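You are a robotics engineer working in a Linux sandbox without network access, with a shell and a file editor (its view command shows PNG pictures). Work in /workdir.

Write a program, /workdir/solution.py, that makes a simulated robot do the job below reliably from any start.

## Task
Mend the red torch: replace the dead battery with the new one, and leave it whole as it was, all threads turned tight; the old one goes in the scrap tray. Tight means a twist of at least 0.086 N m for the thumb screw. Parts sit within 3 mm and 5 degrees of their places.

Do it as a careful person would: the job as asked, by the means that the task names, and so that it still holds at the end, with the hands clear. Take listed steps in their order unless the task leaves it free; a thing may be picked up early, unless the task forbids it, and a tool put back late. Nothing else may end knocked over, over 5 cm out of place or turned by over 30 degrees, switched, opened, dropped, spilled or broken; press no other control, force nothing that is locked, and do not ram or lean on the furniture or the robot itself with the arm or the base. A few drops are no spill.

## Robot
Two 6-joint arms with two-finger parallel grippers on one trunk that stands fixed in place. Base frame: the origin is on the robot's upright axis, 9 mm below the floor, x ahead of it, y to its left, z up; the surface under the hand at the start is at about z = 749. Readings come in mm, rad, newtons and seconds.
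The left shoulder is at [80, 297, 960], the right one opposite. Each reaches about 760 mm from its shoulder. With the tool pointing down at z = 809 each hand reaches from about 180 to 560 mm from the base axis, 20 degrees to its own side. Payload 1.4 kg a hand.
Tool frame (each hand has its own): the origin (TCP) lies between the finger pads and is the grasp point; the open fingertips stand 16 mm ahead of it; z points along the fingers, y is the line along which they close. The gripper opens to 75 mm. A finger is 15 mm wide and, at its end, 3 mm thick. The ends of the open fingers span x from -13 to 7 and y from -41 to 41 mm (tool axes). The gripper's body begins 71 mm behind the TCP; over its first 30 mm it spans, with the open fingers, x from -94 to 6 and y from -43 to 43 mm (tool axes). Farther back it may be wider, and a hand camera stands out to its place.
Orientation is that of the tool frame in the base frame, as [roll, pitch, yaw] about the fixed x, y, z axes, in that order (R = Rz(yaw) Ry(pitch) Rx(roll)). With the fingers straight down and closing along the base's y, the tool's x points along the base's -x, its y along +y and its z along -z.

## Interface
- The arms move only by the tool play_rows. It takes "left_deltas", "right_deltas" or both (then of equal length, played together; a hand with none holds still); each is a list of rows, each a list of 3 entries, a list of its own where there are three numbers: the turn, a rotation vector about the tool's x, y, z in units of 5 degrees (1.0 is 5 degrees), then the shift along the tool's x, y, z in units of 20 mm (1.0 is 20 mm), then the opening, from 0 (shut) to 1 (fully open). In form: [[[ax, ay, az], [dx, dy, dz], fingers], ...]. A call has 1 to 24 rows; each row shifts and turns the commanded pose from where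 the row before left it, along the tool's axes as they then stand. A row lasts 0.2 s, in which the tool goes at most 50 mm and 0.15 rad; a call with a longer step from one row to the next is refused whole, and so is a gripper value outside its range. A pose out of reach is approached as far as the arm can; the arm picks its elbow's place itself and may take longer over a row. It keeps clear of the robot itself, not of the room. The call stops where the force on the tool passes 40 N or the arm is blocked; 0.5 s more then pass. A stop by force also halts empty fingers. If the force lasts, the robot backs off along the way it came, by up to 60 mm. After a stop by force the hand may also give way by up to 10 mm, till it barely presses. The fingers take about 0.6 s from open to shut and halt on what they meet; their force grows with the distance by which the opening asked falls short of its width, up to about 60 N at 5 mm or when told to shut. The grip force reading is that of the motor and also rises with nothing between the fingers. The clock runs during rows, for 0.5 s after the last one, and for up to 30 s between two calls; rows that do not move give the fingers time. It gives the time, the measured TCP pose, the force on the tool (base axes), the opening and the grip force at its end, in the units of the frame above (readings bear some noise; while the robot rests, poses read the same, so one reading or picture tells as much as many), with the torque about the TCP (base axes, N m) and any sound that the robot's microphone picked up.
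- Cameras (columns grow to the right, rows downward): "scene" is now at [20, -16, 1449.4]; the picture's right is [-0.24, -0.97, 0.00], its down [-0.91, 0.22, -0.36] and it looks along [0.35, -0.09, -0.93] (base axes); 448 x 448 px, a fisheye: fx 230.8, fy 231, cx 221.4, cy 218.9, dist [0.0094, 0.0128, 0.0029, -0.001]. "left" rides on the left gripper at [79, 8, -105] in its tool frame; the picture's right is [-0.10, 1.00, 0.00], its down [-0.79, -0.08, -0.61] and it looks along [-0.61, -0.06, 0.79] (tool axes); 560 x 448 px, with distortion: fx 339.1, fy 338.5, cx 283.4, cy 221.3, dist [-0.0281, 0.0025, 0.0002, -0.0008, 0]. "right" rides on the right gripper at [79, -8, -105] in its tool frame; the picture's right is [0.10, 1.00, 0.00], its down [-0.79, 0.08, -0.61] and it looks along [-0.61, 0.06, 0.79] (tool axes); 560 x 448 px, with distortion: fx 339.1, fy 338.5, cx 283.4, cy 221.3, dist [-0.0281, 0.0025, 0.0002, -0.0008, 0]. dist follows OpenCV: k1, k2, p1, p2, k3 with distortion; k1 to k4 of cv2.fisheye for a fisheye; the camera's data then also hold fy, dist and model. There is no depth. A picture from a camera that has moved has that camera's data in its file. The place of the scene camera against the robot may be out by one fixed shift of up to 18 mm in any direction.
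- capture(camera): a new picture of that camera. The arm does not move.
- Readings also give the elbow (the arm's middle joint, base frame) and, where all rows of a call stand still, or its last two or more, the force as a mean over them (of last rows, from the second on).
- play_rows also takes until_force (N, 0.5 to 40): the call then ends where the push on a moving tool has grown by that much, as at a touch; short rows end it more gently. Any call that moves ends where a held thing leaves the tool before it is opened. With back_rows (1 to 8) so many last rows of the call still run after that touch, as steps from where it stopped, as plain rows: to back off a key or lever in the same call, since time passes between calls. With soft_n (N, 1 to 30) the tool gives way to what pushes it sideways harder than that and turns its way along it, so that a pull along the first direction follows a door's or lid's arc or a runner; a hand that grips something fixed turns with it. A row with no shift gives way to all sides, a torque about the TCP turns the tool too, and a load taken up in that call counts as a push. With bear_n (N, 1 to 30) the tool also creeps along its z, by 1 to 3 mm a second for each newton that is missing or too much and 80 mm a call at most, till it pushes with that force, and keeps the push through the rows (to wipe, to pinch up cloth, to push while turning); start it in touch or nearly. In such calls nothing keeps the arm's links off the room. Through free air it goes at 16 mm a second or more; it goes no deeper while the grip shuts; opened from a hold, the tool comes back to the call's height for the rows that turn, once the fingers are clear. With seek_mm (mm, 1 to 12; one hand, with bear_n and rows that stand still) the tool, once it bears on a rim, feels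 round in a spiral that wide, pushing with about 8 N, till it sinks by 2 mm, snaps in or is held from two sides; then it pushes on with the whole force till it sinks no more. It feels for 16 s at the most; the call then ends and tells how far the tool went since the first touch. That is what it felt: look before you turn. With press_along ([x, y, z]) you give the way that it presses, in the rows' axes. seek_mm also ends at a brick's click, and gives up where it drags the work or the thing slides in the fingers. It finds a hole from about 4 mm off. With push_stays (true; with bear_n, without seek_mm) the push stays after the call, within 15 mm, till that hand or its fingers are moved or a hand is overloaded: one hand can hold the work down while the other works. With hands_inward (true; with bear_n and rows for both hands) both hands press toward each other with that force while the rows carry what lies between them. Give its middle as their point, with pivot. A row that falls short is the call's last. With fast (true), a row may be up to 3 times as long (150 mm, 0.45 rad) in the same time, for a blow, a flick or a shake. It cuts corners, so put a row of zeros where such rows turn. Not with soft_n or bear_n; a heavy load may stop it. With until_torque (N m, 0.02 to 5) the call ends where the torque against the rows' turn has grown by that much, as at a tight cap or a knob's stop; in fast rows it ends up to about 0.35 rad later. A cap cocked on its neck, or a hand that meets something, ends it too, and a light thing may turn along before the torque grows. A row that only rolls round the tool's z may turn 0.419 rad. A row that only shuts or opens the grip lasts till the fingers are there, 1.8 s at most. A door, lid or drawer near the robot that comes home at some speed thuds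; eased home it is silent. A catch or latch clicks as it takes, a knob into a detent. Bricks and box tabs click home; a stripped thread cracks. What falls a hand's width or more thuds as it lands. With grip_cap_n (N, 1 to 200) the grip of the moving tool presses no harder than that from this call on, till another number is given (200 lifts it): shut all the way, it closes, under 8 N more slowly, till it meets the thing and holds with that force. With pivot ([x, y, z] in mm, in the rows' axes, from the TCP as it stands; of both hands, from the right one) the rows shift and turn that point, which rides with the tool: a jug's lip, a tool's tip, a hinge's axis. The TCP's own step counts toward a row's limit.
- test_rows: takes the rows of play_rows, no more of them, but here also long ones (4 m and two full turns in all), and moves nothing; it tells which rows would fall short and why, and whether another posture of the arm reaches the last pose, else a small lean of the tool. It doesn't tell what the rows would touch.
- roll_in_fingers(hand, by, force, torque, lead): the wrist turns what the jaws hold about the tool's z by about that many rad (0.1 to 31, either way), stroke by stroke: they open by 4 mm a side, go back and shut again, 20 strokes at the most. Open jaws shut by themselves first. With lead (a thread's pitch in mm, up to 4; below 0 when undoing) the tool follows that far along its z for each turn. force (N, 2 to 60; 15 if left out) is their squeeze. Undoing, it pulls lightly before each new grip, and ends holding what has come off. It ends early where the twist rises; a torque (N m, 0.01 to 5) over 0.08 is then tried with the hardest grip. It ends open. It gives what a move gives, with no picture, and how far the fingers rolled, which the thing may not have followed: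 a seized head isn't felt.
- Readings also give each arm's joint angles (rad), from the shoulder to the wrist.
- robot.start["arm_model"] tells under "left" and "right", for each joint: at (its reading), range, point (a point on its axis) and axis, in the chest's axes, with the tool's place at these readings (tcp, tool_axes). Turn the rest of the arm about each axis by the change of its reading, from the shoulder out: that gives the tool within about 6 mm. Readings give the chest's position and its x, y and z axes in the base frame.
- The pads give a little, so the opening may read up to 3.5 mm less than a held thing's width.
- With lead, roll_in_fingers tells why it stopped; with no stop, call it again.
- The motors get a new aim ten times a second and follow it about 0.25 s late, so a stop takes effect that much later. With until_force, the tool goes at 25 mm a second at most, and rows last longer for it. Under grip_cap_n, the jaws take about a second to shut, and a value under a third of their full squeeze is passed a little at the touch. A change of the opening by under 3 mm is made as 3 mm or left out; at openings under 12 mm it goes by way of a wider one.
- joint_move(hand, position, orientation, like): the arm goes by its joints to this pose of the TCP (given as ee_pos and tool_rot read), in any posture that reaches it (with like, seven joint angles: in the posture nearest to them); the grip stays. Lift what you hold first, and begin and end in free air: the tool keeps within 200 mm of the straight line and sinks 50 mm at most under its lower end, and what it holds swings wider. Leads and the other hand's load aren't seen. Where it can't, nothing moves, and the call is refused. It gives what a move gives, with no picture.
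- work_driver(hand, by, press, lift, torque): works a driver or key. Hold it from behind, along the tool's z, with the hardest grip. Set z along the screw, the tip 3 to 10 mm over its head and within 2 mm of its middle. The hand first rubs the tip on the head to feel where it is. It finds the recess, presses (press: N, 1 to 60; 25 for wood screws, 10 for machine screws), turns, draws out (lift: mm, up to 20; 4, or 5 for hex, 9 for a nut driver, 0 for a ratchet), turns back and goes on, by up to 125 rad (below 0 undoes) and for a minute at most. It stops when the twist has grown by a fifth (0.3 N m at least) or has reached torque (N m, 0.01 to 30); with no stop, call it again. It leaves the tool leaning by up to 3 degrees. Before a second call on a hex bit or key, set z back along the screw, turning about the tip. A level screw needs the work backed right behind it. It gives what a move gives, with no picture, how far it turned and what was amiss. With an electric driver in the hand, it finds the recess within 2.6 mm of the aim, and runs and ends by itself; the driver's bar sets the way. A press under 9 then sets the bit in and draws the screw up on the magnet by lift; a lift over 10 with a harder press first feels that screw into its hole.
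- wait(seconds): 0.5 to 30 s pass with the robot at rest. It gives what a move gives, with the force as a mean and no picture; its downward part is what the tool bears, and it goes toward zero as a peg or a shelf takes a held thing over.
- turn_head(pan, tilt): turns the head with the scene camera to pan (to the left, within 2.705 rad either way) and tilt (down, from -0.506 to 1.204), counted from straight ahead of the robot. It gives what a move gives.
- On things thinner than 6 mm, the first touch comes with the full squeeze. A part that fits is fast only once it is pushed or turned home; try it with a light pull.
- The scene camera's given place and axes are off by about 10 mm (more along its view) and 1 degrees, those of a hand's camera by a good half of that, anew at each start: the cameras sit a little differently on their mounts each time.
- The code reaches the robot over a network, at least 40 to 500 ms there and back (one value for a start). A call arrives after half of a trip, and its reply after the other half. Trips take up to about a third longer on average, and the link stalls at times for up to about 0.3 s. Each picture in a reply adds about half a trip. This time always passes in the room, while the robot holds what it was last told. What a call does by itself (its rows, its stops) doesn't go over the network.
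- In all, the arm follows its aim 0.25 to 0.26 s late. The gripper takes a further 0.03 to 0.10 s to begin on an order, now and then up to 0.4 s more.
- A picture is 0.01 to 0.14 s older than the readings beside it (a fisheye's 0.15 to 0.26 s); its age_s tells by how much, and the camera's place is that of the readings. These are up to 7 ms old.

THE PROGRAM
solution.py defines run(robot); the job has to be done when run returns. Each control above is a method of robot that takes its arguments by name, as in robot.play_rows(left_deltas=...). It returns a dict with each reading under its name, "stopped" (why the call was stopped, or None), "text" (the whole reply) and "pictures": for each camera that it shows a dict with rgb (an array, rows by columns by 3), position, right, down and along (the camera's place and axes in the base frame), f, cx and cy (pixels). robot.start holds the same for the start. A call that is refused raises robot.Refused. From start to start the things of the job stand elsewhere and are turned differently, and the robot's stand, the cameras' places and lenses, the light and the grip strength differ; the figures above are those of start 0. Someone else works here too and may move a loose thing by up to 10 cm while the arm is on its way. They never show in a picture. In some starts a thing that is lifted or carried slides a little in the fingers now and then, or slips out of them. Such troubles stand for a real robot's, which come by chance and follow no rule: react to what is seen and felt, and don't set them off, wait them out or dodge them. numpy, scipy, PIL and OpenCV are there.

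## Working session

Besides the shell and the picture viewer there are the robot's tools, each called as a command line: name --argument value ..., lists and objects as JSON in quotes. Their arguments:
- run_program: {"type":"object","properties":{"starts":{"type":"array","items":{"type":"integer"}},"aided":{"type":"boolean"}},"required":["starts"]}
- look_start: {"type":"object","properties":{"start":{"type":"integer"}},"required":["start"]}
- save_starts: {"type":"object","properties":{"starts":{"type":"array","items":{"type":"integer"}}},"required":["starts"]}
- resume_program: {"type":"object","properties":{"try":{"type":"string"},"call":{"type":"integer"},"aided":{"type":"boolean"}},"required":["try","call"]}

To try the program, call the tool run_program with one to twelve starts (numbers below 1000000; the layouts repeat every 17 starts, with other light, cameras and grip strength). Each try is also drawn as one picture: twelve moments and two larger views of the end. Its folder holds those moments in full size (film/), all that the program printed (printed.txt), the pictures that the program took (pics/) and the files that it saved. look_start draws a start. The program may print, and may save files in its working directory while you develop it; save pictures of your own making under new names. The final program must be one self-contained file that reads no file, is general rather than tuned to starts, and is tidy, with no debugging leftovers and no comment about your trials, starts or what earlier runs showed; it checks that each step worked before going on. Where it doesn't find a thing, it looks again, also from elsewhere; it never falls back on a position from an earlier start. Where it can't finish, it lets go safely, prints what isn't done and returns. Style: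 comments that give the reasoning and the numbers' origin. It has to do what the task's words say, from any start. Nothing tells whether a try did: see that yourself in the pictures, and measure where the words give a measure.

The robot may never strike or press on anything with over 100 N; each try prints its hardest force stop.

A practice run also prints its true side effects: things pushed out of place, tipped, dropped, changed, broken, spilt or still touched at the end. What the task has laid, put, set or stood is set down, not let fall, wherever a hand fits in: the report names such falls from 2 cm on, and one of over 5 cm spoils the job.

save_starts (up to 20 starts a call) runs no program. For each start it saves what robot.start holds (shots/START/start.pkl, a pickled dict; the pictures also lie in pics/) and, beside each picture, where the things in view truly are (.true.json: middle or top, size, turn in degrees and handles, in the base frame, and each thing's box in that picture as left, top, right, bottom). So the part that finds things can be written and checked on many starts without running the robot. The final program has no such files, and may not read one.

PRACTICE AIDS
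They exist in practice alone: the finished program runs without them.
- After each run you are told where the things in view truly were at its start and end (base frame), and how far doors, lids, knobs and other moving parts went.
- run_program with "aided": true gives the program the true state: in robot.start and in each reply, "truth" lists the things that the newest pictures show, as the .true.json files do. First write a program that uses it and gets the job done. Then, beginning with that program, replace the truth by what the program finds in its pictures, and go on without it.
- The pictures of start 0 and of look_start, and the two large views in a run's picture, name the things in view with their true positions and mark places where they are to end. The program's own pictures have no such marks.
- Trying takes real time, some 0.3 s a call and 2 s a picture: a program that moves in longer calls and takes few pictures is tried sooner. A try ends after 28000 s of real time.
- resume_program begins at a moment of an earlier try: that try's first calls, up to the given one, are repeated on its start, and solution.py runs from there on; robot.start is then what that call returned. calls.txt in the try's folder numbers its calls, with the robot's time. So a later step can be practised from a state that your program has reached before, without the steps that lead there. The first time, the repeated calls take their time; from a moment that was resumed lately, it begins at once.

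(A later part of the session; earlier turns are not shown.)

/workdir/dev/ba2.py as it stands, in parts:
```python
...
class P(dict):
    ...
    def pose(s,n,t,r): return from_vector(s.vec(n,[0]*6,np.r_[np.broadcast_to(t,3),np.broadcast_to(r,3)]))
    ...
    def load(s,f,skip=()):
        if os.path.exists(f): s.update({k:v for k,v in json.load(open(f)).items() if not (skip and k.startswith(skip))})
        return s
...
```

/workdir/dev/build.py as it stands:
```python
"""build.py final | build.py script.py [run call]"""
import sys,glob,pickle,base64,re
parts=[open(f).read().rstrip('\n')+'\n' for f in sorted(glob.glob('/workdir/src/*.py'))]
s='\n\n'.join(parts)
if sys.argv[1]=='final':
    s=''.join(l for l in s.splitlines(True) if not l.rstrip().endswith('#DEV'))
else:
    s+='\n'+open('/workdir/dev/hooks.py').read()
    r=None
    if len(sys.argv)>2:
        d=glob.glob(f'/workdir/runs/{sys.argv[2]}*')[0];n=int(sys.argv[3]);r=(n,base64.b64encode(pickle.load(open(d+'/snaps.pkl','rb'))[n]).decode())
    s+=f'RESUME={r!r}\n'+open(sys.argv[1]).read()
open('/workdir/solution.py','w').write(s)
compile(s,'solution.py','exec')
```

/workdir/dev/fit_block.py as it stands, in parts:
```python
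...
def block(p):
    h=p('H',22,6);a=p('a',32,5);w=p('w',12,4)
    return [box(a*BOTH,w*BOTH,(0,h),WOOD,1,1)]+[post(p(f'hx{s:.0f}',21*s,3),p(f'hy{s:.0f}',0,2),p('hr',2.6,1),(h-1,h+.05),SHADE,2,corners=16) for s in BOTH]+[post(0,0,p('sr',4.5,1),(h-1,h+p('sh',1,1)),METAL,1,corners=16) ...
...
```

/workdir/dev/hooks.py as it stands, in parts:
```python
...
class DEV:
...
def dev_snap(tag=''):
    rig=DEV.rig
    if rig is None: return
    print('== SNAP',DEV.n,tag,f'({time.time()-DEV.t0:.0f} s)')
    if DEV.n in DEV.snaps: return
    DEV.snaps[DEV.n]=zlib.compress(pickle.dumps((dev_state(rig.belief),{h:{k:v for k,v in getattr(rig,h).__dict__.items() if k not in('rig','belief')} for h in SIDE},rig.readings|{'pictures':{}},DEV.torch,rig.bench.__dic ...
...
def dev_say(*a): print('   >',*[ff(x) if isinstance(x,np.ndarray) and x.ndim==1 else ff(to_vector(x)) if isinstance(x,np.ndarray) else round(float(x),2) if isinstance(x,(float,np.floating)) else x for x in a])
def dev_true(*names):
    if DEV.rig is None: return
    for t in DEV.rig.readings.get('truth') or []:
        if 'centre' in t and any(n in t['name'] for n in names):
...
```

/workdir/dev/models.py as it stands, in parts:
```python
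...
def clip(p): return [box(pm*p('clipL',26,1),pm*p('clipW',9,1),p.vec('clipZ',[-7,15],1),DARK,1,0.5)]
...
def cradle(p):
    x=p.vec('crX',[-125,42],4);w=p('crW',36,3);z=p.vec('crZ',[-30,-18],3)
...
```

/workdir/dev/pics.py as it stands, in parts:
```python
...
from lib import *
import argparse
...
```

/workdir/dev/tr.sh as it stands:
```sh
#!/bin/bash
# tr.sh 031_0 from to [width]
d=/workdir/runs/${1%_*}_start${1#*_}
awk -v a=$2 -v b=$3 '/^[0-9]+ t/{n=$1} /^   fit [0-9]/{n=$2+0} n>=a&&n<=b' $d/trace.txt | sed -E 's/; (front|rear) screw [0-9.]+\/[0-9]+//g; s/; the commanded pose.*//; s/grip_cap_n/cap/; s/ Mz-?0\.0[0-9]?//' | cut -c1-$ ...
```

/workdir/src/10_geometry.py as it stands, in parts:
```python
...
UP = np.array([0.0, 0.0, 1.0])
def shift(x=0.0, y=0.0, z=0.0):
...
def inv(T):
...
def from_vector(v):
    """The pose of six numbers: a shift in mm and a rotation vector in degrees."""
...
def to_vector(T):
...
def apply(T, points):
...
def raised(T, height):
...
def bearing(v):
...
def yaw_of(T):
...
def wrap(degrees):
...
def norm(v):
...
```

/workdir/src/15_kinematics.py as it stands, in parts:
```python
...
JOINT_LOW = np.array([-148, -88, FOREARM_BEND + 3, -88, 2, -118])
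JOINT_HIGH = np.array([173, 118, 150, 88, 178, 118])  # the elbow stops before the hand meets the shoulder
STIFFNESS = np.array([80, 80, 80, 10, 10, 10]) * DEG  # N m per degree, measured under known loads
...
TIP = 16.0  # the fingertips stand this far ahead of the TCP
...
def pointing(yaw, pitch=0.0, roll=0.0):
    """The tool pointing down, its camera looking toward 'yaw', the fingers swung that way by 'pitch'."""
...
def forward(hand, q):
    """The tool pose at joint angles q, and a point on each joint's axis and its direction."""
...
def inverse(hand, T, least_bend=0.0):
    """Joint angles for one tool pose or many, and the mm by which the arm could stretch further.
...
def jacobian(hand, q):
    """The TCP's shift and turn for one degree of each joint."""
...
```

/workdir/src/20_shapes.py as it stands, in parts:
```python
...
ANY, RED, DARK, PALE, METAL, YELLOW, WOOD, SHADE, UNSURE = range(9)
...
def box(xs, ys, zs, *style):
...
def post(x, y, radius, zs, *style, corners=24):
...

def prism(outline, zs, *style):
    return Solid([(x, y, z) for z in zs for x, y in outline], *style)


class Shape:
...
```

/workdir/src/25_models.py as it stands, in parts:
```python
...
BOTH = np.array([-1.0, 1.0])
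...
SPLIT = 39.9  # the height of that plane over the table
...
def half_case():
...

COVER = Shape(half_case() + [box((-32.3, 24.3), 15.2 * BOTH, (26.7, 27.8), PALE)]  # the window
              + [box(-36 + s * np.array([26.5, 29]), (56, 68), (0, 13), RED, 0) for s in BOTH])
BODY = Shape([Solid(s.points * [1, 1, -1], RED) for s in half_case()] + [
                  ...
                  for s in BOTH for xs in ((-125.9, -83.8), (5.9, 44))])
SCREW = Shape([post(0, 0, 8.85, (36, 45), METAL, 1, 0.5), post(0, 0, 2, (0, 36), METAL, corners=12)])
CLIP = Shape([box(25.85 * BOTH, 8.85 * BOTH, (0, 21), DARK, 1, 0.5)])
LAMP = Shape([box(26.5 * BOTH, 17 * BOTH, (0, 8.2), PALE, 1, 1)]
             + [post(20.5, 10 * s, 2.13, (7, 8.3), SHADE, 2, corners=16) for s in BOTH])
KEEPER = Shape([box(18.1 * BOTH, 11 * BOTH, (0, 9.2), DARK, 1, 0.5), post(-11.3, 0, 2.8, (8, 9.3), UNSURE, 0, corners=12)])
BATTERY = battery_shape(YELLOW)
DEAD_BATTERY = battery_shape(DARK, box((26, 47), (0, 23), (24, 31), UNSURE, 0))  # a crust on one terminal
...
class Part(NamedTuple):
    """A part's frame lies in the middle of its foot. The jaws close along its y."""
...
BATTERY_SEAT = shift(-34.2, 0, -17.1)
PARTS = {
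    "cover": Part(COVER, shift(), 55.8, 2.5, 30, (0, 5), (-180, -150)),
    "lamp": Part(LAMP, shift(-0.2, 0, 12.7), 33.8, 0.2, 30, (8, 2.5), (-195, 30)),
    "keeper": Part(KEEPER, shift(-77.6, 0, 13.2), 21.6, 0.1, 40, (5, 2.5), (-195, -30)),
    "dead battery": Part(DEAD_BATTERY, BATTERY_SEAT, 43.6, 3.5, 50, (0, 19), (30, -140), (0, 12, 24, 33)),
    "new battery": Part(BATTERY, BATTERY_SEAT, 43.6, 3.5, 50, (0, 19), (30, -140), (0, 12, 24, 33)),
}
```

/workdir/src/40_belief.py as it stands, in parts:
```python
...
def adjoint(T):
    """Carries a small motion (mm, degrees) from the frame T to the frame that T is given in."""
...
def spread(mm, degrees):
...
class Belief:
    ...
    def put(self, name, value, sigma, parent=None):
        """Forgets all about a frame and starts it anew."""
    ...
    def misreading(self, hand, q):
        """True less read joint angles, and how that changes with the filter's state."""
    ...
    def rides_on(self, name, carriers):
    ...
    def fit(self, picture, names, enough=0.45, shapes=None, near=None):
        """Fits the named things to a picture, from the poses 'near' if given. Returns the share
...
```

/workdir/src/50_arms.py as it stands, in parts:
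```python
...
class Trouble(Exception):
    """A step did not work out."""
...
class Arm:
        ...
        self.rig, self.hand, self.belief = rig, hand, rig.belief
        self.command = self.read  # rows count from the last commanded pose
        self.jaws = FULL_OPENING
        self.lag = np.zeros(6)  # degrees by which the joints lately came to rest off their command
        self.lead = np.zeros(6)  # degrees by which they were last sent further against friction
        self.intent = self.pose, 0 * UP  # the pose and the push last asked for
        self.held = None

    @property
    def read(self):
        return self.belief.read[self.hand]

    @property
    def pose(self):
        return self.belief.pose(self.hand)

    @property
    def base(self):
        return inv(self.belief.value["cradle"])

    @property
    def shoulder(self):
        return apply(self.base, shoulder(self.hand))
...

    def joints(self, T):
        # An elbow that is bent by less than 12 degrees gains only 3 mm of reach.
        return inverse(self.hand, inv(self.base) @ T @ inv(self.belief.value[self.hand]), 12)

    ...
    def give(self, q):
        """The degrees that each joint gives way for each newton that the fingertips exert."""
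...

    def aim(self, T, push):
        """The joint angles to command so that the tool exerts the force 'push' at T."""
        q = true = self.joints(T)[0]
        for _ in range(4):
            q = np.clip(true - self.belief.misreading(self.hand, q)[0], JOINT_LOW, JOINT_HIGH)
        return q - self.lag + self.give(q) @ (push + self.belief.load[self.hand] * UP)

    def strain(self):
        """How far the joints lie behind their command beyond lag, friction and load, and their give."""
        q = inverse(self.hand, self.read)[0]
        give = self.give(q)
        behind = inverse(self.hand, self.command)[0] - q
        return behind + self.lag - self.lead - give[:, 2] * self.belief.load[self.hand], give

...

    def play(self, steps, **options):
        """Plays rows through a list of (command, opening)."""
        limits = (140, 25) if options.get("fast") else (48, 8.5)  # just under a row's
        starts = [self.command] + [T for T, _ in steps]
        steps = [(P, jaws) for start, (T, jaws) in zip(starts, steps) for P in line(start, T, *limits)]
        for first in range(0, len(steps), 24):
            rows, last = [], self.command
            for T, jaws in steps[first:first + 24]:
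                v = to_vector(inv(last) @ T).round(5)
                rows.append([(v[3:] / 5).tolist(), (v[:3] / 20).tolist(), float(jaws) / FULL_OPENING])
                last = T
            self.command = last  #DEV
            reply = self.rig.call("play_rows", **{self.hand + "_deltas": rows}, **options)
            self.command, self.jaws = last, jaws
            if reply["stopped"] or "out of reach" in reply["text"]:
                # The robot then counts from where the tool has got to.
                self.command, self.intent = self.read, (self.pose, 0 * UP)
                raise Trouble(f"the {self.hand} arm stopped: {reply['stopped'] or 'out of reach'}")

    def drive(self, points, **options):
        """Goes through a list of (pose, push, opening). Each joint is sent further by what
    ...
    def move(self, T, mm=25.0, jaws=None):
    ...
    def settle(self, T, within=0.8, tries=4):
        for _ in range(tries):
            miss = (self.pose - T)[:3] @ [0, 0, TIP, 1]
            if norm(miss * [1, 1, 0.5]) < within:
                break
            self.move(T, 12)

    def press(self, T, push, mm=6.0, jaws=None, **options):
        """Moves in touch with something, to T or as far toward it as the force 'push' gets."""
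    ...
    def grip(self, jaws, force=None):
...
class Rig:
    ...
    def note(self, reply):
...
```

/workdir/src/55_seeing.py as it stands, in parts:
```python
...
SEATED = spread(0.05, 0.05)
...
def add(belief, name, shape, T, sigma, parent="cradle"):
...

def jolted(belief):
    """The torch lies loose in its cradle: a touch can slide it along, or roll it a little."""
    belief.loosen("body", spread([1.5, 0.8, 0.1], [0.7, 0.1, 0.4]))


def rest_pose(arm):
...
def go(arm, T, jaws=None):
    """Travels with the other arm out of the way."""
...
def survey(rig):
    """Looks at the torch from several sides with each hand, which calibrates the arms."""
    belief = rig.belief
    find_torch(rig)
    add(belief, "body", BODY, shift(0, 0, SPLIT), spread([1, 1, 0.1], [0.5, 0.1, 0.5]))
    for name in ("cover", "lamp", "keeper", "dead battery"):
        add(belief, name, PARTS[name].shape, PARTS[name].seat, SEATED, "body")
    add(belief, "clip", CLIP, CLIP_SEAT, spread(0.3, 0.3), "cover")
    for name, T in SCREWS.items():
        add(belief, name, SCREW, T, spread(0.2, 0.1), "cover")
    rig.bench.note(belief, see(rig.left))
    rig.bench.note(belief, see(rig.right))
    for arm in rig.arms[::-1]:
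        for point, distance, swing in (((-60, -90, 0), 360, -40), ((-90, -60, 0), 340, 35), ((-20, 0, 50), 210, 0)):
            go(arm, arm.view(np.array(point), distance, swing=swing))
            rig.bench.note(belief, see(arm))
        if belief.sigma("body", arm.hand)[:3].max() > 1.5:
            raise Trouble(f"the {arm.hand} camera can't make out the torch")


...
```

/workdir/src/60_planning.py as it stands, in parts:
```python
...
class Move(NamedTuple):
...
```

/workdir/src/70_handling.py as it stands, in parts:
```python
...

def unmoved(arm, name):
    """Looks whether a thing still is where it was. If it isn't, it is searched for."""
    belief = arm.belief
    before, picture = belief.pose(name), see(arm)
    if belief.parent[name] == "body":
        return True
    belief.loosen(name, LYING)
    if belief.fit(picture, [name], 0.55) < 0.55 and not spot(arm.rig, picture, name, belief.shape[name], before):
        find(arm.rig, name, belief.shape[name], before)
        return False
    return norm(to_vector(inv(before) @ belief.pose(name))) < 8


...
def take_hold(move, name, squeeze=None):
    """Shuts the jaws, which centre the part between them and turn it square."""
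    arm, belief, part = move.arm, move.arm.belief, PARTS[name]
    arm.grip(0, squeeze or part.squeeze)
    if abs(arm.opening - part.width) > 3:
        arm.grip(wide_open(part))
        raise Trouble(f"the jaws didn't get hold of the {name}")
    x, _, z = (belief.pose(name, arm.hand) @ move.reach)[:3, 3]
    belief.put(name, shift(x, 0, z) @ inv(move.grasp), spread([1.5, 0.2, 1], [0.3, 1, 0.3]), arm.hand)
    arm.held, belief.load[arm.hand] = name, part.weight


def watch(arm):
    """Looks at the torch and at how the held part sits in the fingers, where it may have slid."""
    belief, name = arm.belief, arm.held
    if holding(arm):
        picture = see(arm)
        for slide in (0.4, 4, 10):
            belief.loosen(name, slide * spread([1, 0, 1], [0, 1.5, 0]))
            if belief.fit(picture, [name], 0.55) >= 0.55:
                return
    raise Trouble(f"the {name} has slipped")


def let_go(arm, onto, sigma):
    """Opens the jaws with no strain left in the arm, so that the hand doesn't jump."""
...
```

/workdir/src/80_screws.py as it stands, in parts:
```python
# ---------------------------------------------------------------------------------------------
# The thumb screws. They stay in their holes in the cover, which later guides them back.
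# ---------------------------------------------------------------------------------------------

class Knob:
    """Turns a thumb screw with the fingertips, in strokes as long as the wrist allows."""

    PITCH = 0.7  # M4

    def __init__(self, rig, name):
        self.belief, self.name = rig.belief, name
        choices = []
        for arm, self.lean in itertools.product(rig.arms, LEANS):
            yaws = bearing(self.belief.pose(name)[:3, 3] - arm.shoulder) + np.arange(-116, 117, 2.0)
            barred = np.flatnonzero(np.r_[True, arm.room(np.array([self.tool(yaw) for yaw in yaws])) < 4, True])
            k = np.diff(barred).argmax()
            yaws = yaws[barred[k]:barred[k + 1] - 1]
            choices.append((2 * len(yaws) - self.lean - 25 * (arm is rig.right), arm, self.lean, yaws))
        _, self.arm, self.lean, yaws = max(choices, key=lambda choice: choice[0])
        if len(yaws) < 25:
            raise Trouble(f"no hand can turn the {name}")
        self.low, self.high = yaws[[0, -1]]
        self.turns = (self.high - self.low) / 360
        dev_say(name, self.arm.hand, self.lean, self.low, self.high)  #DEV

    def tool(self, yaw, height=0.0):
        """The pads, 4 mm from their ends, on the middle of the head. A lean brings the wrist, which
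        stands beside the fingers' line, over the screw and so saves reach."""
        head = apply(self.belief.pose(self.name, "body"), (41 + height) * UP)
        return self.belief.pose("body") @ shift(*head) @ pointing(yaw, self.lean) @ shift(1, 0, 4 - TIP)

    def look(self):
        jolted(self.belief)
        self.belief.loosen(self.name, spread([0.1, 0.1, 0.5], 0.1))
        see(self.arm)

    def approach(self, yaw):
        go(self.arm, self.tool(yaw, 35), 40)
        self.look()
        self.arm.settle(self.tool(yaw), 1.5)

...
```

```bash
cd /workdir && python3 - <<'E'
import re
def sub(f,a,b):
    s=open(f).read();assert s.count(a)==1,(f,a,s.count(a));open(f,'w').write(s.replace(a,b))
open('dev/ed.py','w').write('''def sub(f,a,b):
    import glob
    f=glob.glob(f'/workdir/src/{f}*')[0] if f[0].isdigit() else f
    s=open(f).read();assert s.count(a)==1,(f,a,s.count(a));open(f,'w').write(s.replace(a,b))
def func(f,name,new):
    """replace a def (top level or method) by new text"""
    import glob,ast
    f=glob.glob(f'/workdir/src/{f}*')[0];s=open(f).read();L=s.split('\\n')
    n=[n for n in ast.walk(ast.parse(s)) if isinstance(n,(ast.FunctionDef,ast.ClassDef)) and n.name==name];assert len(n)==1,(name,len(n));n=n[0]
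    a=min([n.lineno]+[d.lineno for d in n.decorator_list])
    L[a-1:n.end_lineno]=new.strip('\\n').split('\\n') if new else []
    import re
    open(f,'w').write(re.sub(r'\\n{4,}','\\n\\n\\n','\\n'.join(L)))
''')
from dev.ed import *
sub('20','def prism(','''def hole(x, y, radius, z):
    """A hole's mouth in a face at the height z. Pegs are aimed at it, so its edge counts double."""
    return post(x, y, radius, (z + 0.02, z + 0.06), SHADE, 2, corners=16)


def prism(''')
sub('25','''COVER = Shape(half_case() + [box((-32.3, 24.3), 15.2 * BOTH, (26.7, 27.8), PALE)]  # the window
''','''COVER_TOP, BLOCK_TOP = 27.7, 29.5
SCREWS = {"front screw": shift(40, 0, -4.7), "rear screw": shift(-102, 0, -4.7)}  # their tips when tight
SOCKETS = {"front screw": shift(25, 0, BLOCK_TOP), "rear screw": shift(-25, 0, BLOCK_TOP)}  # their holes in the block
COVER = Shape(half_case() + [box((-32.3, 24.3), 15.2 * BOTH, (26.7, 27.8), PALE)]  # the window
              + [hole(*T[:2, 3], 2.5, COVER_TOP) for T in SCREWS.values()]
''')
sub('25','SCREW = Shape(','''BLOCK = Shape([box(40 * BOTH, 15 * BOTH, (0, BLOCK_TOP), WOOD, 1, 1)]
              + [hole(*T[:2, 3], 2.8, BLOCK_TOP) for T in SOCKETS.values()])
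SCREW = Shape(''')
sub('25','''PALE, 1, 1)]
             + [post(20.5, 10 * s, 2.13, (7, 8.3), SHADE, 2, corners=16) for s in BOTH])''','''PALE, 1, 1)] + [hole(20.5, 10 * s, 2.13, 8.2) for s in BOTH])''')
sub('25','55.8, 2.5, 30','55.8, 1.5, 30')
sub('25','''    "dead battery": Part(DEAD_BATTERY, BATTERY_SEAT, 43.6, 3.5,''','''    "dead battery": Part(DEAD_BATTERY, BATTERY_SEAT, 43.6, 2.8,''')
sub('25','''    "new battery": Part(BATTERY, BATTERY_SEAT, 43.6, 3.5, 50, (0, 19), (30, -140), (0, 12, 24, 33)),
''','''    "new battery": Part(BATTERY, BATTERY_SEAT, 43.6, 2.8, 50, (0, 19), (30, -140), (0, 12, 24, 33)),
    **{name: Part(SCREW, T, 17, 0.1, 25, (0, 37), (-195, 0)) for name, T in SCREWS.items()},
''')
func('50','aim','''
    def aim(self, T, push):
        """The joint angles to command so that the tool exerts the force 'push' at T."""
        q = true = self.joints(T)[0]
        for _ in range(5):
            error = self.belief.misreading(self.hand, q)[0]
            q = np.clip(true - error, JOINT_LOW, JOINT_HIGH)
            if norm(q + error - true) > 0.01:
                # A joint at its limit may cost the tool's direction, but not its place.
                reached = self.base @ forward(self.hand, q + error)[0] @ self.belief.value[self.hand]
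                true = self.joints(shift(*apply(T, self.point) - apply(reached, self.point)) @ reached)[0]
        return q - self.lag + self.give(q) @ (push + self.belief.load[self.hand] * UP)
''')
sub('50','''    def joints(self, T):''','''    @property
    def point(self):
        """What has to be in the right place, in the tool frame: the held part's foot or the fingertips."""
        return self.belief.value[self.held][:3, 3] if self.held else TIP * UP

    def joints(self, T):''')
sub('50','miss = (self.pose - T)[:3] @ [0, 0, TIP, 1]','miss = apply(self.pose - T, self.point)')
sub('50','''    def play(self''','''    @property
    def twist(self):
        """The torque in N m that the tool exerts about the vertical through its TCP."""
        J = jacobian(self.hand, inverse(self.hand, self.read)[0])
        return np.linalg.solve(J.T, self.strain()[0] * STIFFNESS)[5]

    def play(self''')
func('55','see','''
def see(arm):
    """Takes a picture and fits what is fixed to the bench and the torch to it."""
    belief, picture = arm.belief, arm.look()
    fixed = [name for name in ("cradle", "block") if name in belief.shape]
    belief.fit(picture, fixed + [name for name in ("body", "cover", "clip", *SCREWS) if belief.rides_on(name, ["body"])])
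    return picture
''')
func('55','jolted','''
def jolted(belief):
    """The torch lies loose in its cradle: a touch can slide it along, or roll it a little."""
    belief.put("body", shift(belief.pose("body")[0, 3], 0, SPLIT), spread([2, 1, 0.1], [0.8, 0.1, 0.6]), "cradle")
''')
sub('55','''    rig.bench.note(belief, see(rig.left))''','''    # The block for the screws belongs to the same fixture as the cradle.
    add(belief, "block", BLOCK, shift(-209.5, 95, 0), spread([2, 2, 0.2], [0.1, 0.1, 1]))
    rig.bench.note(belief, see(rig.left))''')
sub('70','''    x, _, z = (belief.pose(name, arm.hand) @ move.reach)[:3, 3]
    belief.put(name, shift(x, 0, z) @ inv(move.grasp), spread([1.5, 0.2, 1], [0.3, 1, 0.3]), arm.hand)''','''    kept = from_vector(to_vector(belief.pose(name, arm.hand) @ move.reach) * [1, 0, 1, 0, 1, 0])
    belief.put(name, kept @ inv(move.grasp), SEATED, arm.hand)
    belief.loosen(name, spread([1, 0.15, 0.8], [0.25, 0.6, 0.3]), move.grasp @ PADS)''')
sub('70','''            belief.loosen(name, slide * spread([1, 0, 1], [0, 1.5, 0]))''','''            belief.loosen(name, slide * spread([1, 0, 1], [0, 1.5, 0]), inv(belief.value[name]) @ PADS)''')
sub('70','''def unmoved(''','''PADS = shift(-1, 0, TIP - 4)  # where the pads bear on a part, in the tool frame


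def unmoved(''')
func('40','loosen','''
    def loosen(self, name, sigma, about=np.eye(4)):
        """Makes a frame less certain, along and round the axes of 'about', which is given in it."""
        i = self.index[name]
        self.cov[i, i] += adjoint(about) @ np.diag(np.square(sigma) + 1e-6) @ adjoint(about).T
''')
open('src/80_screws.py','w').write('''# ---------------------------------------------------------------------------------------------
# The thumb screws
# ---------------------------------------------------------------------------------------------

class Knob:
    """Turns a thumb screw with the fingertips, in strokes as long as the wrist allows, and carries
    it between the torch and the block."""

    PITCH = 0.7  # M4
    HEAD = 41  # the middle of the head over the screw's tip

    def __init__(self, rig, name):
        self.belief, self.name = rig.belief, name
        choices = []
        for self.arm, self.lean in itertools.product(rig.arms, (0, 15, 24, 32, 40)):
            sweep, at_block = (np.ptp(self.span(T)) for T in (self.seat, self.socket))
            choices.append((min(sweep, 10 * at_block) - self.lean, self.arm, self.lean))
        merit, self.arm, self.lean = max(choices, key=lambda choice: choice[0])
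        if merit < 20:
            raise Trouble(f"no hand can work the {name}")
        dev_say(name, self.arm.hand, self.lean, self.span(self.seat))  #DEV

    @property
    def seat(self):
        return self.belief.pose("body") @ SCREWS[self.name]

    @property
    def socket(self):
        return raised(self.belief.pose("block") @ SOCKETS[self.name], -25)

    def tool(self, screw, yaw, height=0.0):
        """The pads on the head of a screw at that pose. A lean brings the wrist, which stands
        beside the fingers' line, over the screw and so saves reach."""
        return shift(*apply(screw, (self.HEAD + height) * UP)) @ pointing(yaw, self.lean) @ inv(PADS)

    def span(self, screw):
        """The least and the greatest yaw of the hand at a screw and above it."""
        yaws = bearing(screw[:3, 3] - self.arm.shoulder) + np.arange(-116, 117, 4.0)
        room = self.arm.room(np.array([[self.tool(screw, yaw, height) for yaw in yaws] for height in (0, 45)])).min(0)
        barred = np.flatnonzero(np.r_[True, room < 7, True])
        k = np.diff(barred).argmax()
        return yaws[[barred[k], max(barred[k], barred[k + 1] - 2)]]

    def look(self):
        belief, name = self.belief, self.name
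        jolted(belief)
        picture = see(self.arm)
        belief.loosen(name, spread([0.1, 0.1, 1], 0.3))
        if belief.fit(picture, [name], 0.4) < 0.4:
            raise Trouble(f"the {name} isn't where it was")

    def approach(self, yaw):
        go(self.arm, self.tool(self.belief.pose(self.name), yaw, 25), 40)
        self.look()
        self.arm.settle(self.tool(self.belief.pose(self.name), yaw), 1.2)

    def turn(self, start, end, squeeze, push, **options):
        """Opens, goes back to the yaw 'start', grips and turns. It ends holding the head."""
        arm, screw = self.arm, self.belief.pose(self.name)

        def yaws(a, b):
            return np.linspace(a, b, int(abs(b - a) / 23.5) + 2)

        now = start + wrap(yaw_of(arm.pose) + 180 - (start + end) / 2) + (end - start) / 2
        arm.drive([(self.tool(screw, yaw), 0 * UP, 30) for yaw in yaws(now, start)], fast=True)
        self.look()
        screw = self.belief.pose(self.name)
        arm.settle(self.tool(screw, start), 1.2, 3)
        arm.grip(0, squeeze)
        arm.drive([(self.tool(screw, yaw, (yaw - start) / 360 * self.PITCH), push * UP, 0) for yaw in yaws(start, end)[1:]],
                  fast=True, **options)

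    def take(self):
        grasp = self.belief.pose(self.arm.hand, self.name)
        yaw = yaw_of(grasp) + 180
        grasp = self.tool(np.eye(4), yaw)
        take_hold(Move(self.arm, grasp, grasp, None), self.name)
''')
E
cat > dev/x.py <<'E'
def drawn_out(arm):
    b=arm.belief;b.loosen("body",spread([2,1,4],[3,3,.5]));watch(arm)
    h=(inv(PARTS[arm.held].seat)@b.pose(arm.held,"body"))[2,3];dev_say('out',h,b.pose('body'));jolted(b);return h
def undo(rig,name):
    k=Knob(rig,name);arm=k.arm;b=rig.belief;low,high=k.span(k.seat);k.approach(low);done=0
    while done<16*360:
        last=done+high-low>4.8*360
        end=high-30*last
        k.turn(low,end,25 if done else 50,0.5 if last else -2);done+=high-low;dev_say('twist',arm.twist,done/360);dev_true('screw')
        if last:
            seat=b.value[name];k.take()
            arm.press(k.tool(b.pose(name),high,15),0*UP)
            if drawn_out(arm)>11: arm.press(raised(arm.pose,28),0*UP);return k
            arm.held=None;b.load[arm.hand]=0;b.put(name,seat,SEATED,'cover');arm.press(k.tool(b.pose(name),high),0*UP)
def main(rig,b,L,R):
    survey(rig);dev_snap('surveyed')
    for n in SCREWS:
        k=undo(rig,n);dev_snap(n);arm=k.arm
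        yaw=np.mean(k.span(k.socket));spin=turn('z',yaw-yaw_of(inv(b.value[n]))-180)
        goal=lambda h:raised(b.pose('block')@SOCKETS[n]@spin,h)@inv(b.value[n])
        miss=lambda:(inv(SOCKETS[n])@b.pose(n,'block'))[:3,3]
        go(arm,goal(22));watch(arm)
        for t in range(5):
            arm.settle(goal(4),.6);watch(arm);arm.settle(goal(3),.6);dev_say('hover',miss());dev_true('screw')
            arm.press(goal(-6),0*UP,3);dev_say('down',miss())
            if miss()[2]<-3: break
            watch(arm);dev_say('seen',miss())
            arm.drive([(shift(*p)@goal(-5),0*UP,None) for a in (0,60,120) for r in (2.5,5,2.5,0,-2.5,-5,-2.5,0) for p in [r*turn('z',a)[:3,0]]]);dev_say('rubbed',miss())
            if miss()[2]<-3: break
        arm.press(goal(-18),0*UP);dev_say(miss());arm.press(goal(-32),0*UP);dev_say(miss())
        let_go(arm,'block',spread([.5,.5,2],1.5));see(arm);dev_true('screw');dev_snap(n+' parked')
E
python3 dev/build.py dev/x.py
```

```text
(no output)
```

run_program --starts '[0,2,10,8]' --aided true

```text
start 0: the program ran to its end; ended at 239 s after 132 calls; force stops 0; side effects: none; picture: runs/047_start0/film.png
truly, at the start (base frame, mm): new battery middle [600.0, -52.0, 764.0], turned -117.0 degrees; case cover middle [442.0, 164.0, 809.0], turned -51.0 degrees; grip clip middle [456.0, 222.0, 793.0], turned -51.0 degrees; thumb screw middle [366.0, 234.0, 808.0], turned -51.0 degrees; scrap tray top [459.0, -76.0, 753.0], turned -51.0 degrees; torch body middle [442.0, 164.0, 786.0], turned -51.0 degrees; scrap tray middle [459.0, -76.0, 762.0], turned -51.0 degrees; leaflet middle [694.0, 335.0, 882.0], turned -57.0 degrees; brown mailer right lid wing middle [196.0, 575.0, 751.0], turned to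 0.0 degrees (shut 90.0, open 0.0)
truly, at the end (base frame, mm): new battery middle [600.0, -52.0, 764.0], turned -117.0 degrees; case cover middle [442.0, 164.0, 809.0], turned -50.0 degrees; grip clip middle [455.0, 222.0, 793.0], turned -50.0 degrees; thumb screw middle [357.0, 396.0, 776.0], turned -80.0 degrees; thumb screw middle [386.0, 358.0, 776.0], turned -108.0 degrees; scrap tray top [459.0, -76.0, 753.0], turned -51.0 degrees; torch body middle [442.0, 164.0, 786.0], turned -50.0 degrees; scrap tray middle [459.0, -76.0, 762.0], turned -51.0 degrees; leaflet middle [694.0, 335.0, 882.0], turned -57.0 degrees; brown mailer lid middle [136.0, 649.0, 751.0], turned to -0.0 degrees (shut 90.0, open 0.0); brown mailer tuck flap middle [196.0, 698.0, 751.0], turned to -0.0 degrees (shut 90.0, open 0.0); brown mailer back wall middle [73.0, 597.0, 751.0], turned to -0.0 degrees (shut 90.0, open 0.0); brown mailer middle [9.0, 544.0, 751.0], turned -51.0 degrees; leaflet middle [334.0, 831.0, 882.0], turned -51.0 degrees; brown mailer front wall middle [-55.0, 492.0, 751.0], turned to 0.0 degrees (shut 90.0, open 0.0); brown mailer left lid wing middle [75.0, 722.0, 751.0], turned to 0.0 degrees (shut 90.0, open 0.0)
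truly, parts that move: brown mailer right lid wing turns from 90 (shut) to 0 (open) degrees: 0 at the start, 0 to 0 on the way, 0 at the end; brown mailer lid turns from 90 (shut) to 0 (open) degrees: -0 at the start, -0 to -0 on the way, -0 at the end; brown mailer back wall turns from 90 (shut) to 0 (open) degrees: -0 at the start, -0 to -0 on the way, -0 at the end; brown mailer front wall turns from 90 (shut) to 0 (open) degrees: 0 at the start, 0 to 0 on the way, 0 at the end; brown mailer left lid wing turns from 90 (shut) to 0 (open) degrees: 0 at the start, 0 to 0 on the way, 0 at the end; brown mailer left back ear turns from 90 (shut) to 0 (open) degrees: 0 at the start, 0 to 0 on the way, 0 at the end; brown mailer right inner wall turns from 90 (shut) to 0 (open) degrees: -0 at the start, -0 to -0 on the way, -0 at the end; brown mailer right back ear turns from 90 (shut) to 0 (open) degrees: 0 at the start, 0 to 0 on the way, 0 at the end

start 2: the program ran to its end; ended at 33 s after 18 calls; force stops 0; side effects: none; picture: runs/047_start2/film.png
truly, at the start (base frame, mm): new battery middle [685.0, -13.0, 759.0], turned -2.0 degrees; case cover middle [500.0, 73.0, 804.0], turned -41.0 degrees; grip clip middle [504.0, 133.0, 787.0], turned -41.0 degrees; thumb screw middle [414.0, 130.0, 803.0], turned -41.0 degrees; thumb screw middle [520.0, 36.0, 803.0], turned -41.0 degrees; scrap tray top [555.0, -161.0, 748.0], turned -41.0 degrees; brown mailer right lid wing middle [191.0, 439.0, 746.0], turned to 0.0 degrees (shut 90.0, open 0.0); brown mailer tuck flap middle [171.0, 561.0, 746.0], turned to -0.0 degrees (shut 90.0, open 0.0); brown mailer lid middle [119.0, 502.0, 746.0], turned to -0.0 degrees (shut 90.0,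 open 0.0); leaflet middle [285.0, 714.0, 877.0], turned -41.0 degrees; brown mailer right inner wall middle [149.0, 257.0, 746.0], turned to -0.0 degrees (shut 90.0, open 0.0); brown mailer left lid wing middle [48.0, 565.0, 746.0], turned to 0.0 degrees (shut 90.0, open 0.0); torch body middle [500.0, 73.0, 781.0], turned -41.0 degrees; brown mailer left back ear middle [-12.0, 508.0, 746.0], turned to 0.0 degrees (shut 90.0, open 0.0); scrap tray middle [555.0, -161.0, 757.0], turned -41.0 degrees; brown mailer front wall middle [-44.0, 317.0, 746.0], turned to 0.0 degrees (shut 90.0, open 0.0)
truly, at the end (base frame, mm): new battery middle [685.0, -13.0, 759.0], turned -2.0 degrees; case cover middle [500.0, 73.0, 804.0], turned -41.0 degrees; grip clip middle [504.0, 133.0, 787.0], turned -41.0 degrees; thumb screw middle [414.0, 130.0, 803.0], turned -41.0 degrees; thumb screw middle [520.0, 36.0, 803.0], turned -41.0 degrees; scrap tray top [555.0, -161.0, 748.0], turned -41.0 degrees; torch body middle [500.0, 73.0, 781.0], turned -41.0 degrees; scrap tray middle [555.0, -161.0, 757.0], turned -41.0 degrees; leaflet middle [707.0, 242.0, 877.0], turned -51.0 degrees
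truly, parts that move: brown mailer right lid wing turns from 90 (shut) to 0 (open) degrees: 0 at the start, 0 to 0 on the way, 0 at the end; brown mailer tuck flap turns from 90 (shut) to 0 (open) degrees: -0 at the start, -0 to -0 on the way, -0 at the end; brown mailer lid turns from 90 (shut) to 0 (open) degrees: -0 at the start, -0 to -0 on the way, -0 at the end; brown mailer right inner wall turns from 90 (shut) to 0 (open) degrees: -0 at the start, -0 to -0 on the way, -0 at the end; brown mailer left lid wing turns from 90 (shut) to 0 (open) degrees: 0 at the start, 0 to 0 on the way, 0 at the end; brown mailer left back ear turns from 90 (shut) to 0 (open) degrees: 0 at the start, 0 to 0 on the way, 0 at the end; brown mailer front wall turns from 90 (shut) to 0 (open) degrees: 0 at the start, 0 to 0 on the way, 0 at the end; brown mailer right wall top turns from 90 (shut) to 0 (open) degrees: -0 at the start, -0 to -0 on the way, -0 at the end
FAILED Trouble("the front screw isn't where it was")

start 10: the program ran to its end; ended at 342 s after 185 calls; force stops 0; side effects: none; picture: runs/047_start10/film.png
truly, at the start (base frame, mm): new battery middle [633.0, -301.0, 755.0], turned -145.0 degrees; case cover middle [451.0, -87.0, 800.0], turned -84.0 degrees; grip clip middle [495.0, -46.0, 784.0], turned -84.0 degrees; thumb screw middle [426.0, 13.0, 799.0], turned -84.0 degrees; scrap tray top [333.0, -297.0, 744.0], turned -84.0 degrees; scrap tray middle [333.0, -297.0, 753.0], turned -84.0 degrees; brown mailer right outer wall middle [311.0, 355.0, 742.0], turned to -0.0 degrees (shut 90.0, open 0.0); brown mailer middle [299.0, 469.0, 742.0], turned -84.0 degrees; brown mailer right wall top middle [314.0, 320.0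, 742.0], turned to -0.0 degrees (shut 90.0, open 0.0); brown mailer right front ear middle [228.0, 359.0, 742.0], turned to -0.0 degrees (shut 90.0, open 0.0); brown mailer right back ear middle [391.0, 376.0, 742.0], turned to 0.0 degrees (shut 90.0, open 0.0); brown mailer front wall middle [217.0, 460.0, 742.0], turned to 0.0 degrees (shut 90.0, open 0.0); brown mailer right inner wall middle [318.0, 286.0, 742.0], turned to -0.0 degrees (shut 90.0, open 0.0); brown mailer back wall middle [382.0, 478.0, 742.0], turned to -0.0 degrees (shut 90.0, open 0.0); brown mailer right lid wing middle [472.0, 392.0, 742.0], turned to 0.0 degrees (shut 90.0, open 0.0); brown mailer lid middle [462.0, 486.0, 742.0], turned to -0.0 degrees (shut 90.0, open 0.0)
truly, at the end (base frame, mm): new battery middle [633.0, -301.0, 755.0], turned -145.0 degrees; case cover middle [451.0, -87.0, 800.0], turned -84.0 degrees; grip clip middle [495.0, -46.0, 784.0], turned -84.0 degrees; thumb screw middle [506.0, 155.0, 767.0], turned -98.0 degrees; thumb screw middle [511.0, 103.0, 767.0], turned 31.0 degrees; scrap tray top [333.0, -297.0, 744.0], turned -84.0 degrees; scrap tray middle [333.0, -297.0, 753.0], turned -84.0 degrees; leaflet middle [694.0, 6.0, 873.0], turned -89.0 degrees; brown mailer right inner wall middle [318.0, 286.0, 742.0], turned to -0.0 degrees (shut 90.0, open 0.0); brown mailer right lid wing middle [472.0, 392.0, 742.0], turned to 0.0 degrees (shut 90.0, open 0.0); brown mailer right back ear middle [391.0, 376.0, 742.0], turned to 0.0 degrees (shut 90.0, open 0.0); brown mailer right wall top middle [314.0, 320.0, 742.0], turned to -0.0 degrees (shut 90.0, open 0.0); torch body middle [451.0, -87.0, 777.0], turned -84.0 degrees; brown mailer right outer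 wall middle [311.0, 355.0, 742.0], turned to -0.0 degrees (shut 90.0, open 0.0); brown mailer right front ear middle [228.0, 359.0, 742.0], turned to -0.0 degrees (shut 90.0, open 0.0); brown mailer back wall middle [382.0, 478.0, 742.0], turned to -0.0 degrees (shut 90.0, open 0.0)
truly, parts that move: brown mailer right outer wall turns from 90 (shut) to 0 (open) degrees: -0 at the start, -0 to -0 on the way, -0 at the end; brown mailer right wall top turns from 90 (shut) to 0 (open) degrees: -0 at the start, -0 to -0 on the way, -0 at the end; brown mailer right front ear turns from 90 (shut) to 0 (open) degrees: -0 at the start, -0 to -0 on the way, -0 at the end; brown mailer right back ear turns from 90 (shut) to 0 (open) degrees: 0 at the start, 0 to 0 on the way, 0 at the end; brown mailer front wall turns from 90 (shut) to 0 (open) degrees: 0 at the start, 0 to 0 on the way, 0 at the end; brown mailer right inner wall turns from 90 (shut) to 0 (open) degrees: -0 at the start, -0 to -0 on the way, -0 at the end; brown mailer back wall turns from 90 (shut) to 0 (open) degrees: -0 at the start, -0 to -0 on the way, -0 at the end; brown mailer right lid wing turns from 90 (shut) to 0 (open) degrees: 0 at the start, 0 to 0 on the way, 0 at the end

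start 8: the program ran to its end; ended at 97 s after 57 calls; force stops 0; side effects: wt screw1 is still touched; picture: runs/047_start8/film.png
truly, at the start (base frame, mm): new battery middle [467.0, 218.0, 753.0], turned -5.0 degrees; case cover middle [386.0, 132.0, 797.0], turned -44.0 degrees; grip clip middle [393.0, 191.0, 781.0], turned -44.0 degrees; thumb screw middle [302.0, 192.0, 796.0], turned -44.0 degrees; thumb screw middle [405.0, 94.0, 796.0], turned -44.0 degrees; scrap tray top [581.0, -4.0, 742.0], turned -3.0 degrees; torch body middle [386.0, 132.0, 775.0], turned -44.0 degrees; leaflet middle [603.0, 346.0, 871.0], turned -47.0 degrees; scrap tray middle [581.0, -4.0, 750.0], turned -3.0 degrees
truly, at the end (base frame, mm): new battery middle [467.0, 218.0, 753.0], turned -5.0 degrees; case cover middle [386.0, 132.0, 797.0], turned -43.0 degrees; grip clip middle [393.0, 192.0, 781.0], turned -43.0 degrees; thumb screw middle [302.0, 192.0, 796.0], turned -43.0 degrees; thumb screw middle [406.0, 95.0, 814.0], turned 8.0 degrees; scrap tray top [581.0, -4.0, 742.0], turned -3.0 degrees; torch body middle [386.0, 132.0, 775.0], turned -43.0 degrees; scrap tray middle [581.0, -4.0, 750.0], turned -3.0 degrees; leaflet middle [603.0, 346.0, 871.0], turned -47.0 degrees
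truly, parts that move: brown mailer tuck flap turns from 90 (shut) to 0 (open) degrees: -0 at the start, -0 to -0 on the way, -0 at the end; brown mailer lid turns from 90 (shut) to 0 (open) degrees: -0 at the start, -0 to -0 on the way, -0 at the end; brown mailer back wall turns from 90 (shut) to 0 (open) degrees: -0 at the start, -0 to -0 on the way, -0 at the end
FAILED Trouble('the front screw has slipped')
```

```bash
cd /workdir && for s in 0 10 8; do echo "#$s"; grep -E '^   >|SNAP|NO z|stopped' runs/047_start$s/trace.txt | sed 's/^   > //' | cut -c1-110 | tr '\n' '|'; echo; done; dev/tr.sh 047_2 17 18; dev/tr.sh 047_8 52 57 | head -14; cd dev; python3 pics.py 047_2 18 -f -s 3 --crop 190 150 370 330; cp m.png /tmp/a.png; python3 pics.py 047_8 57 -f -s 3 --crop 190 120 370 300; python3 -c "
import cv2,numpy as np
cv2.imwrite('m.png',np.hstack([cv2.imread('/tmp/a.png'),cv2.imread('m.png')]))"
```

```text
#0
== SNAP 16 surveyed (26 s)|front screw left 0 -89.3 138.7|twist 0.21 0.63|twist -0.24 1.27|twist -0.12 1.9|twist -0.04 2.53|twist 0.03 3.17|twist 0.12 3.8|twist -0.01 4.43|twist -0.13 5.07|out 14.42 1.5 -1.6 40.4 -0.3 -0.3 -0.2|== SNAP 61 front screw (129 s)|hover 0.1 0.4 3.9|down 0.2 0.0 -6.8|-0.7 0.5 -18.0|0.0 0.1 -28.0|== SNAP 74 front screw parked (141 s)|rear screw left 0 -77.8 154.2|twist 0.09 0.64|twist -0.08 1.29|twist -0.16 1.93|twist -0.04 2.58|twist 0.15 3.22|twist 0.01 3.87|twist 0.1 4.51|twist 0.14 5.16|out 15.55 -0.2 -0.3 39.1 -0.5 0.3 0.2|== SNAP 117 rear screw (229 s)|hover 0.1 -0.2 3.1|down -1.0 0.2 -2.4|seen -0.7 -0.2 -1.6|rubbed 0.7 0.8 -4.9|0.5 1.4 -17.5|0.5 1.0 -28.0|== SNAP 132 rear screw parked (245 s)|== SNAP 132 end (245 s)|
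#10
== SNAP 16 surveyed (26 s)|front screw right 32 8.5 208.5|twist 0.73 0.56|twist -0.11 1.11|twist 0.28 1.67|twist 0.95 2.22|twist -0.11 2.78|twist 0.41 3.33|twist 0.99 3.89|twist 0.58 4.44|twist -0.7 5.0|out 2.91 1.9 -0.9 42.3 -0.9 -0.9 -0.1|twist -0.36 5.56|out 16.55 1.4 -0.2 40.4 -0.7 0.1 0.2|== SNAP 81 front screw (167 s)|hover 1.0 0.3 0.8|down -0.6 2.2 0.6|seen 1.1 3.8 -0.4|rubbed -0.7 1.5 0.2|hover -0.3 -0.1 2.4|down 0.2 1.7 -0.6|seen 0.2 1.6 -0.7|rubbed -0.4 0.9 -4.4|-0.9 0.7 -15.8|0.8 3.1 -27.1|== SNAP 110 front screw parked (199 s)|rear screw left 15 -57.8 150.2|twist 0.11 0.58|twist -0.0 1.16|twist 0.22 1.73|twist -0.06 2.31|twist 0.04 2.89|twist 0.17 3.47|twist 0.26 4.04|twist -0.09 4.62|twist -0.19 5.2|out 17.36 -0.2 0.5 40.3 -0.3 0.1 -0.3|== SNAP 167 rear screw (302 s)|hover 0.3 0.1 3.4|down 0.4 -0.1 -1.8|seen 0.9 -0.0 -0.8|rubbed -0.8 0.5 -6.2|0.3 -0.2 -17.9|0.9 -0.2 -27.7|== SNAP 185 rear screw parked (321 s)|== SNAP 185 end (321 s)|
#8
== SNAP 16 surveyed (24 s)|front screw left 0 -102.8 129.2|twist -0.07 0.64|twist -0.12 1.29|twist 0.07 1.93|twist 0.22 2.58|twist -0.19 3.22|twist 0.02 3.87|twist -0.24 4.51|twist 0.0 5.16|   fit 57l 0.27 NO z1.6 front screw 0.27/46 [-0.3 1.5 0.7 -0.0 -0.0 -0.0]|   fit 57l 0.43 NO z2.6 front screw 0.43/42 [-2.2 14.0 -4.5 8.6 1.3 -0.0]|   fit 57l 0.55 NO z1.8 front screw 0.55/40 [-4.0 25.9 -8.4 21.5 3.3 0.0]|== SNAP 57 end (114 s)|
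17 t33 L11  tip[39.5 -0.1 95.5] r[-56.6 23.7 -0.4] push[0.1 -0.0 0.3] o40.1 g0 
   fit 18l 0.02 NO z0.4 cradle 0.00/17 [-0.0 0.3 -0.1 0.0 0.0 0.0]; block 0.00/0; body 0.00/40; cover 0.02/208; clip 0.00/0
   fit 18l 0.30 NO z5.2 front screw 0.30/67 [10.0 4.0 -0.2 -0.6 0.1 0.4]
Traceback (most recent call last):
  File "solution.py", line 1728, in run
    main(rig,rig.belief,rig.left,rig.right)
    ~~~~^^^^^^^^^^^^^^^^^^^^^^^^^^^^^^^^^^^
  File "solution.py", line 1749, in main
    k=undo(rig,n);dev_snap(n);arm=k.arm
  File "solution.py", line 1736, in undo
    k=Knob(rig,name);arm=k.arm;b=rig.belief;low,high=k.span(k.seat);k.approach(low);done=0
                                                                    ~~~~~~~~~~^^^^^
  File "solution.py", line 1534, in approach
    self.look()
    ~~~~~~~~~^^
  File "solution.py", line 1530, in look
    raise Trouble(f"the {name} isn't where it was")
<run_path>.Trouble: the front screw isn't where it was

== SNAP 18 end (27 s)
   fit 52l 0.77 z2.0 cradle 0.77/130 [-0.1 0.5 0.2 0.0 -0.1 0.1]; block 0.00/0; body 0.67/140; cover 0.97/203; clip 0.55/86
   fit 52l 0.67 z0.4 front screw 0.67/72 [-0.0 0.0 0.4 0.0 0.1 -0.0]
53 t91 L2 cap=25 tip[40.1 1.2 75.5] r[-103.3 -0.1 0.2] push[-0.2 0.1 -0.5] o16.8 g24 
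54 t94 L9 fast=True tip[40.4 -1.5 76.2] r[99.3 -0.2 0.1] push[0.1 0.1 0.1] o16.8 g23 
   > twist 0.0 5.16
    true thumb screw -102.1 -0.7 58.0 yaw 1 tilt 0 36 81
    true thumb screw 40.1 0.4 63.0 yaw 22 tilt 0 40 85
55 t95 L2 cap=25 tip[40.3 -1.5 76.3] r[99.3 -0.2 0.1] push[0.1 0.1 0.0] o16.8 g24 
56 t97 L10  tip[40.2 -0.6 89.1] r[129.0 -0.4 0.2] push[-0.3 0.4 0.3] o16.8 g23 
   fit 57l 0.92 z2.7 cradle 0.94/174 [0.4 -1.9 -0.5 -0.3 -0.0 -0.1]; block 0.97/55; body 0.94/86; cover 0.95/138; clip 0.96/15
   fit 57l 0.27 NO z1.6 front screw 0.27/46 [-0.3 1.5 0.7 -0.0 -0.0 -0.0]
   fit 57l 0.43 NO z2.6 front screw 0.43/42 [-2.2 14.0 -4.5 8.6 1.3 -0.0]
   fit 57l 0.55 NO z1.8 front screw 0.55/40 [-4.0 25.9 -8.4 21.5 3.3 0.0]
Traceback (most recent call last):
```

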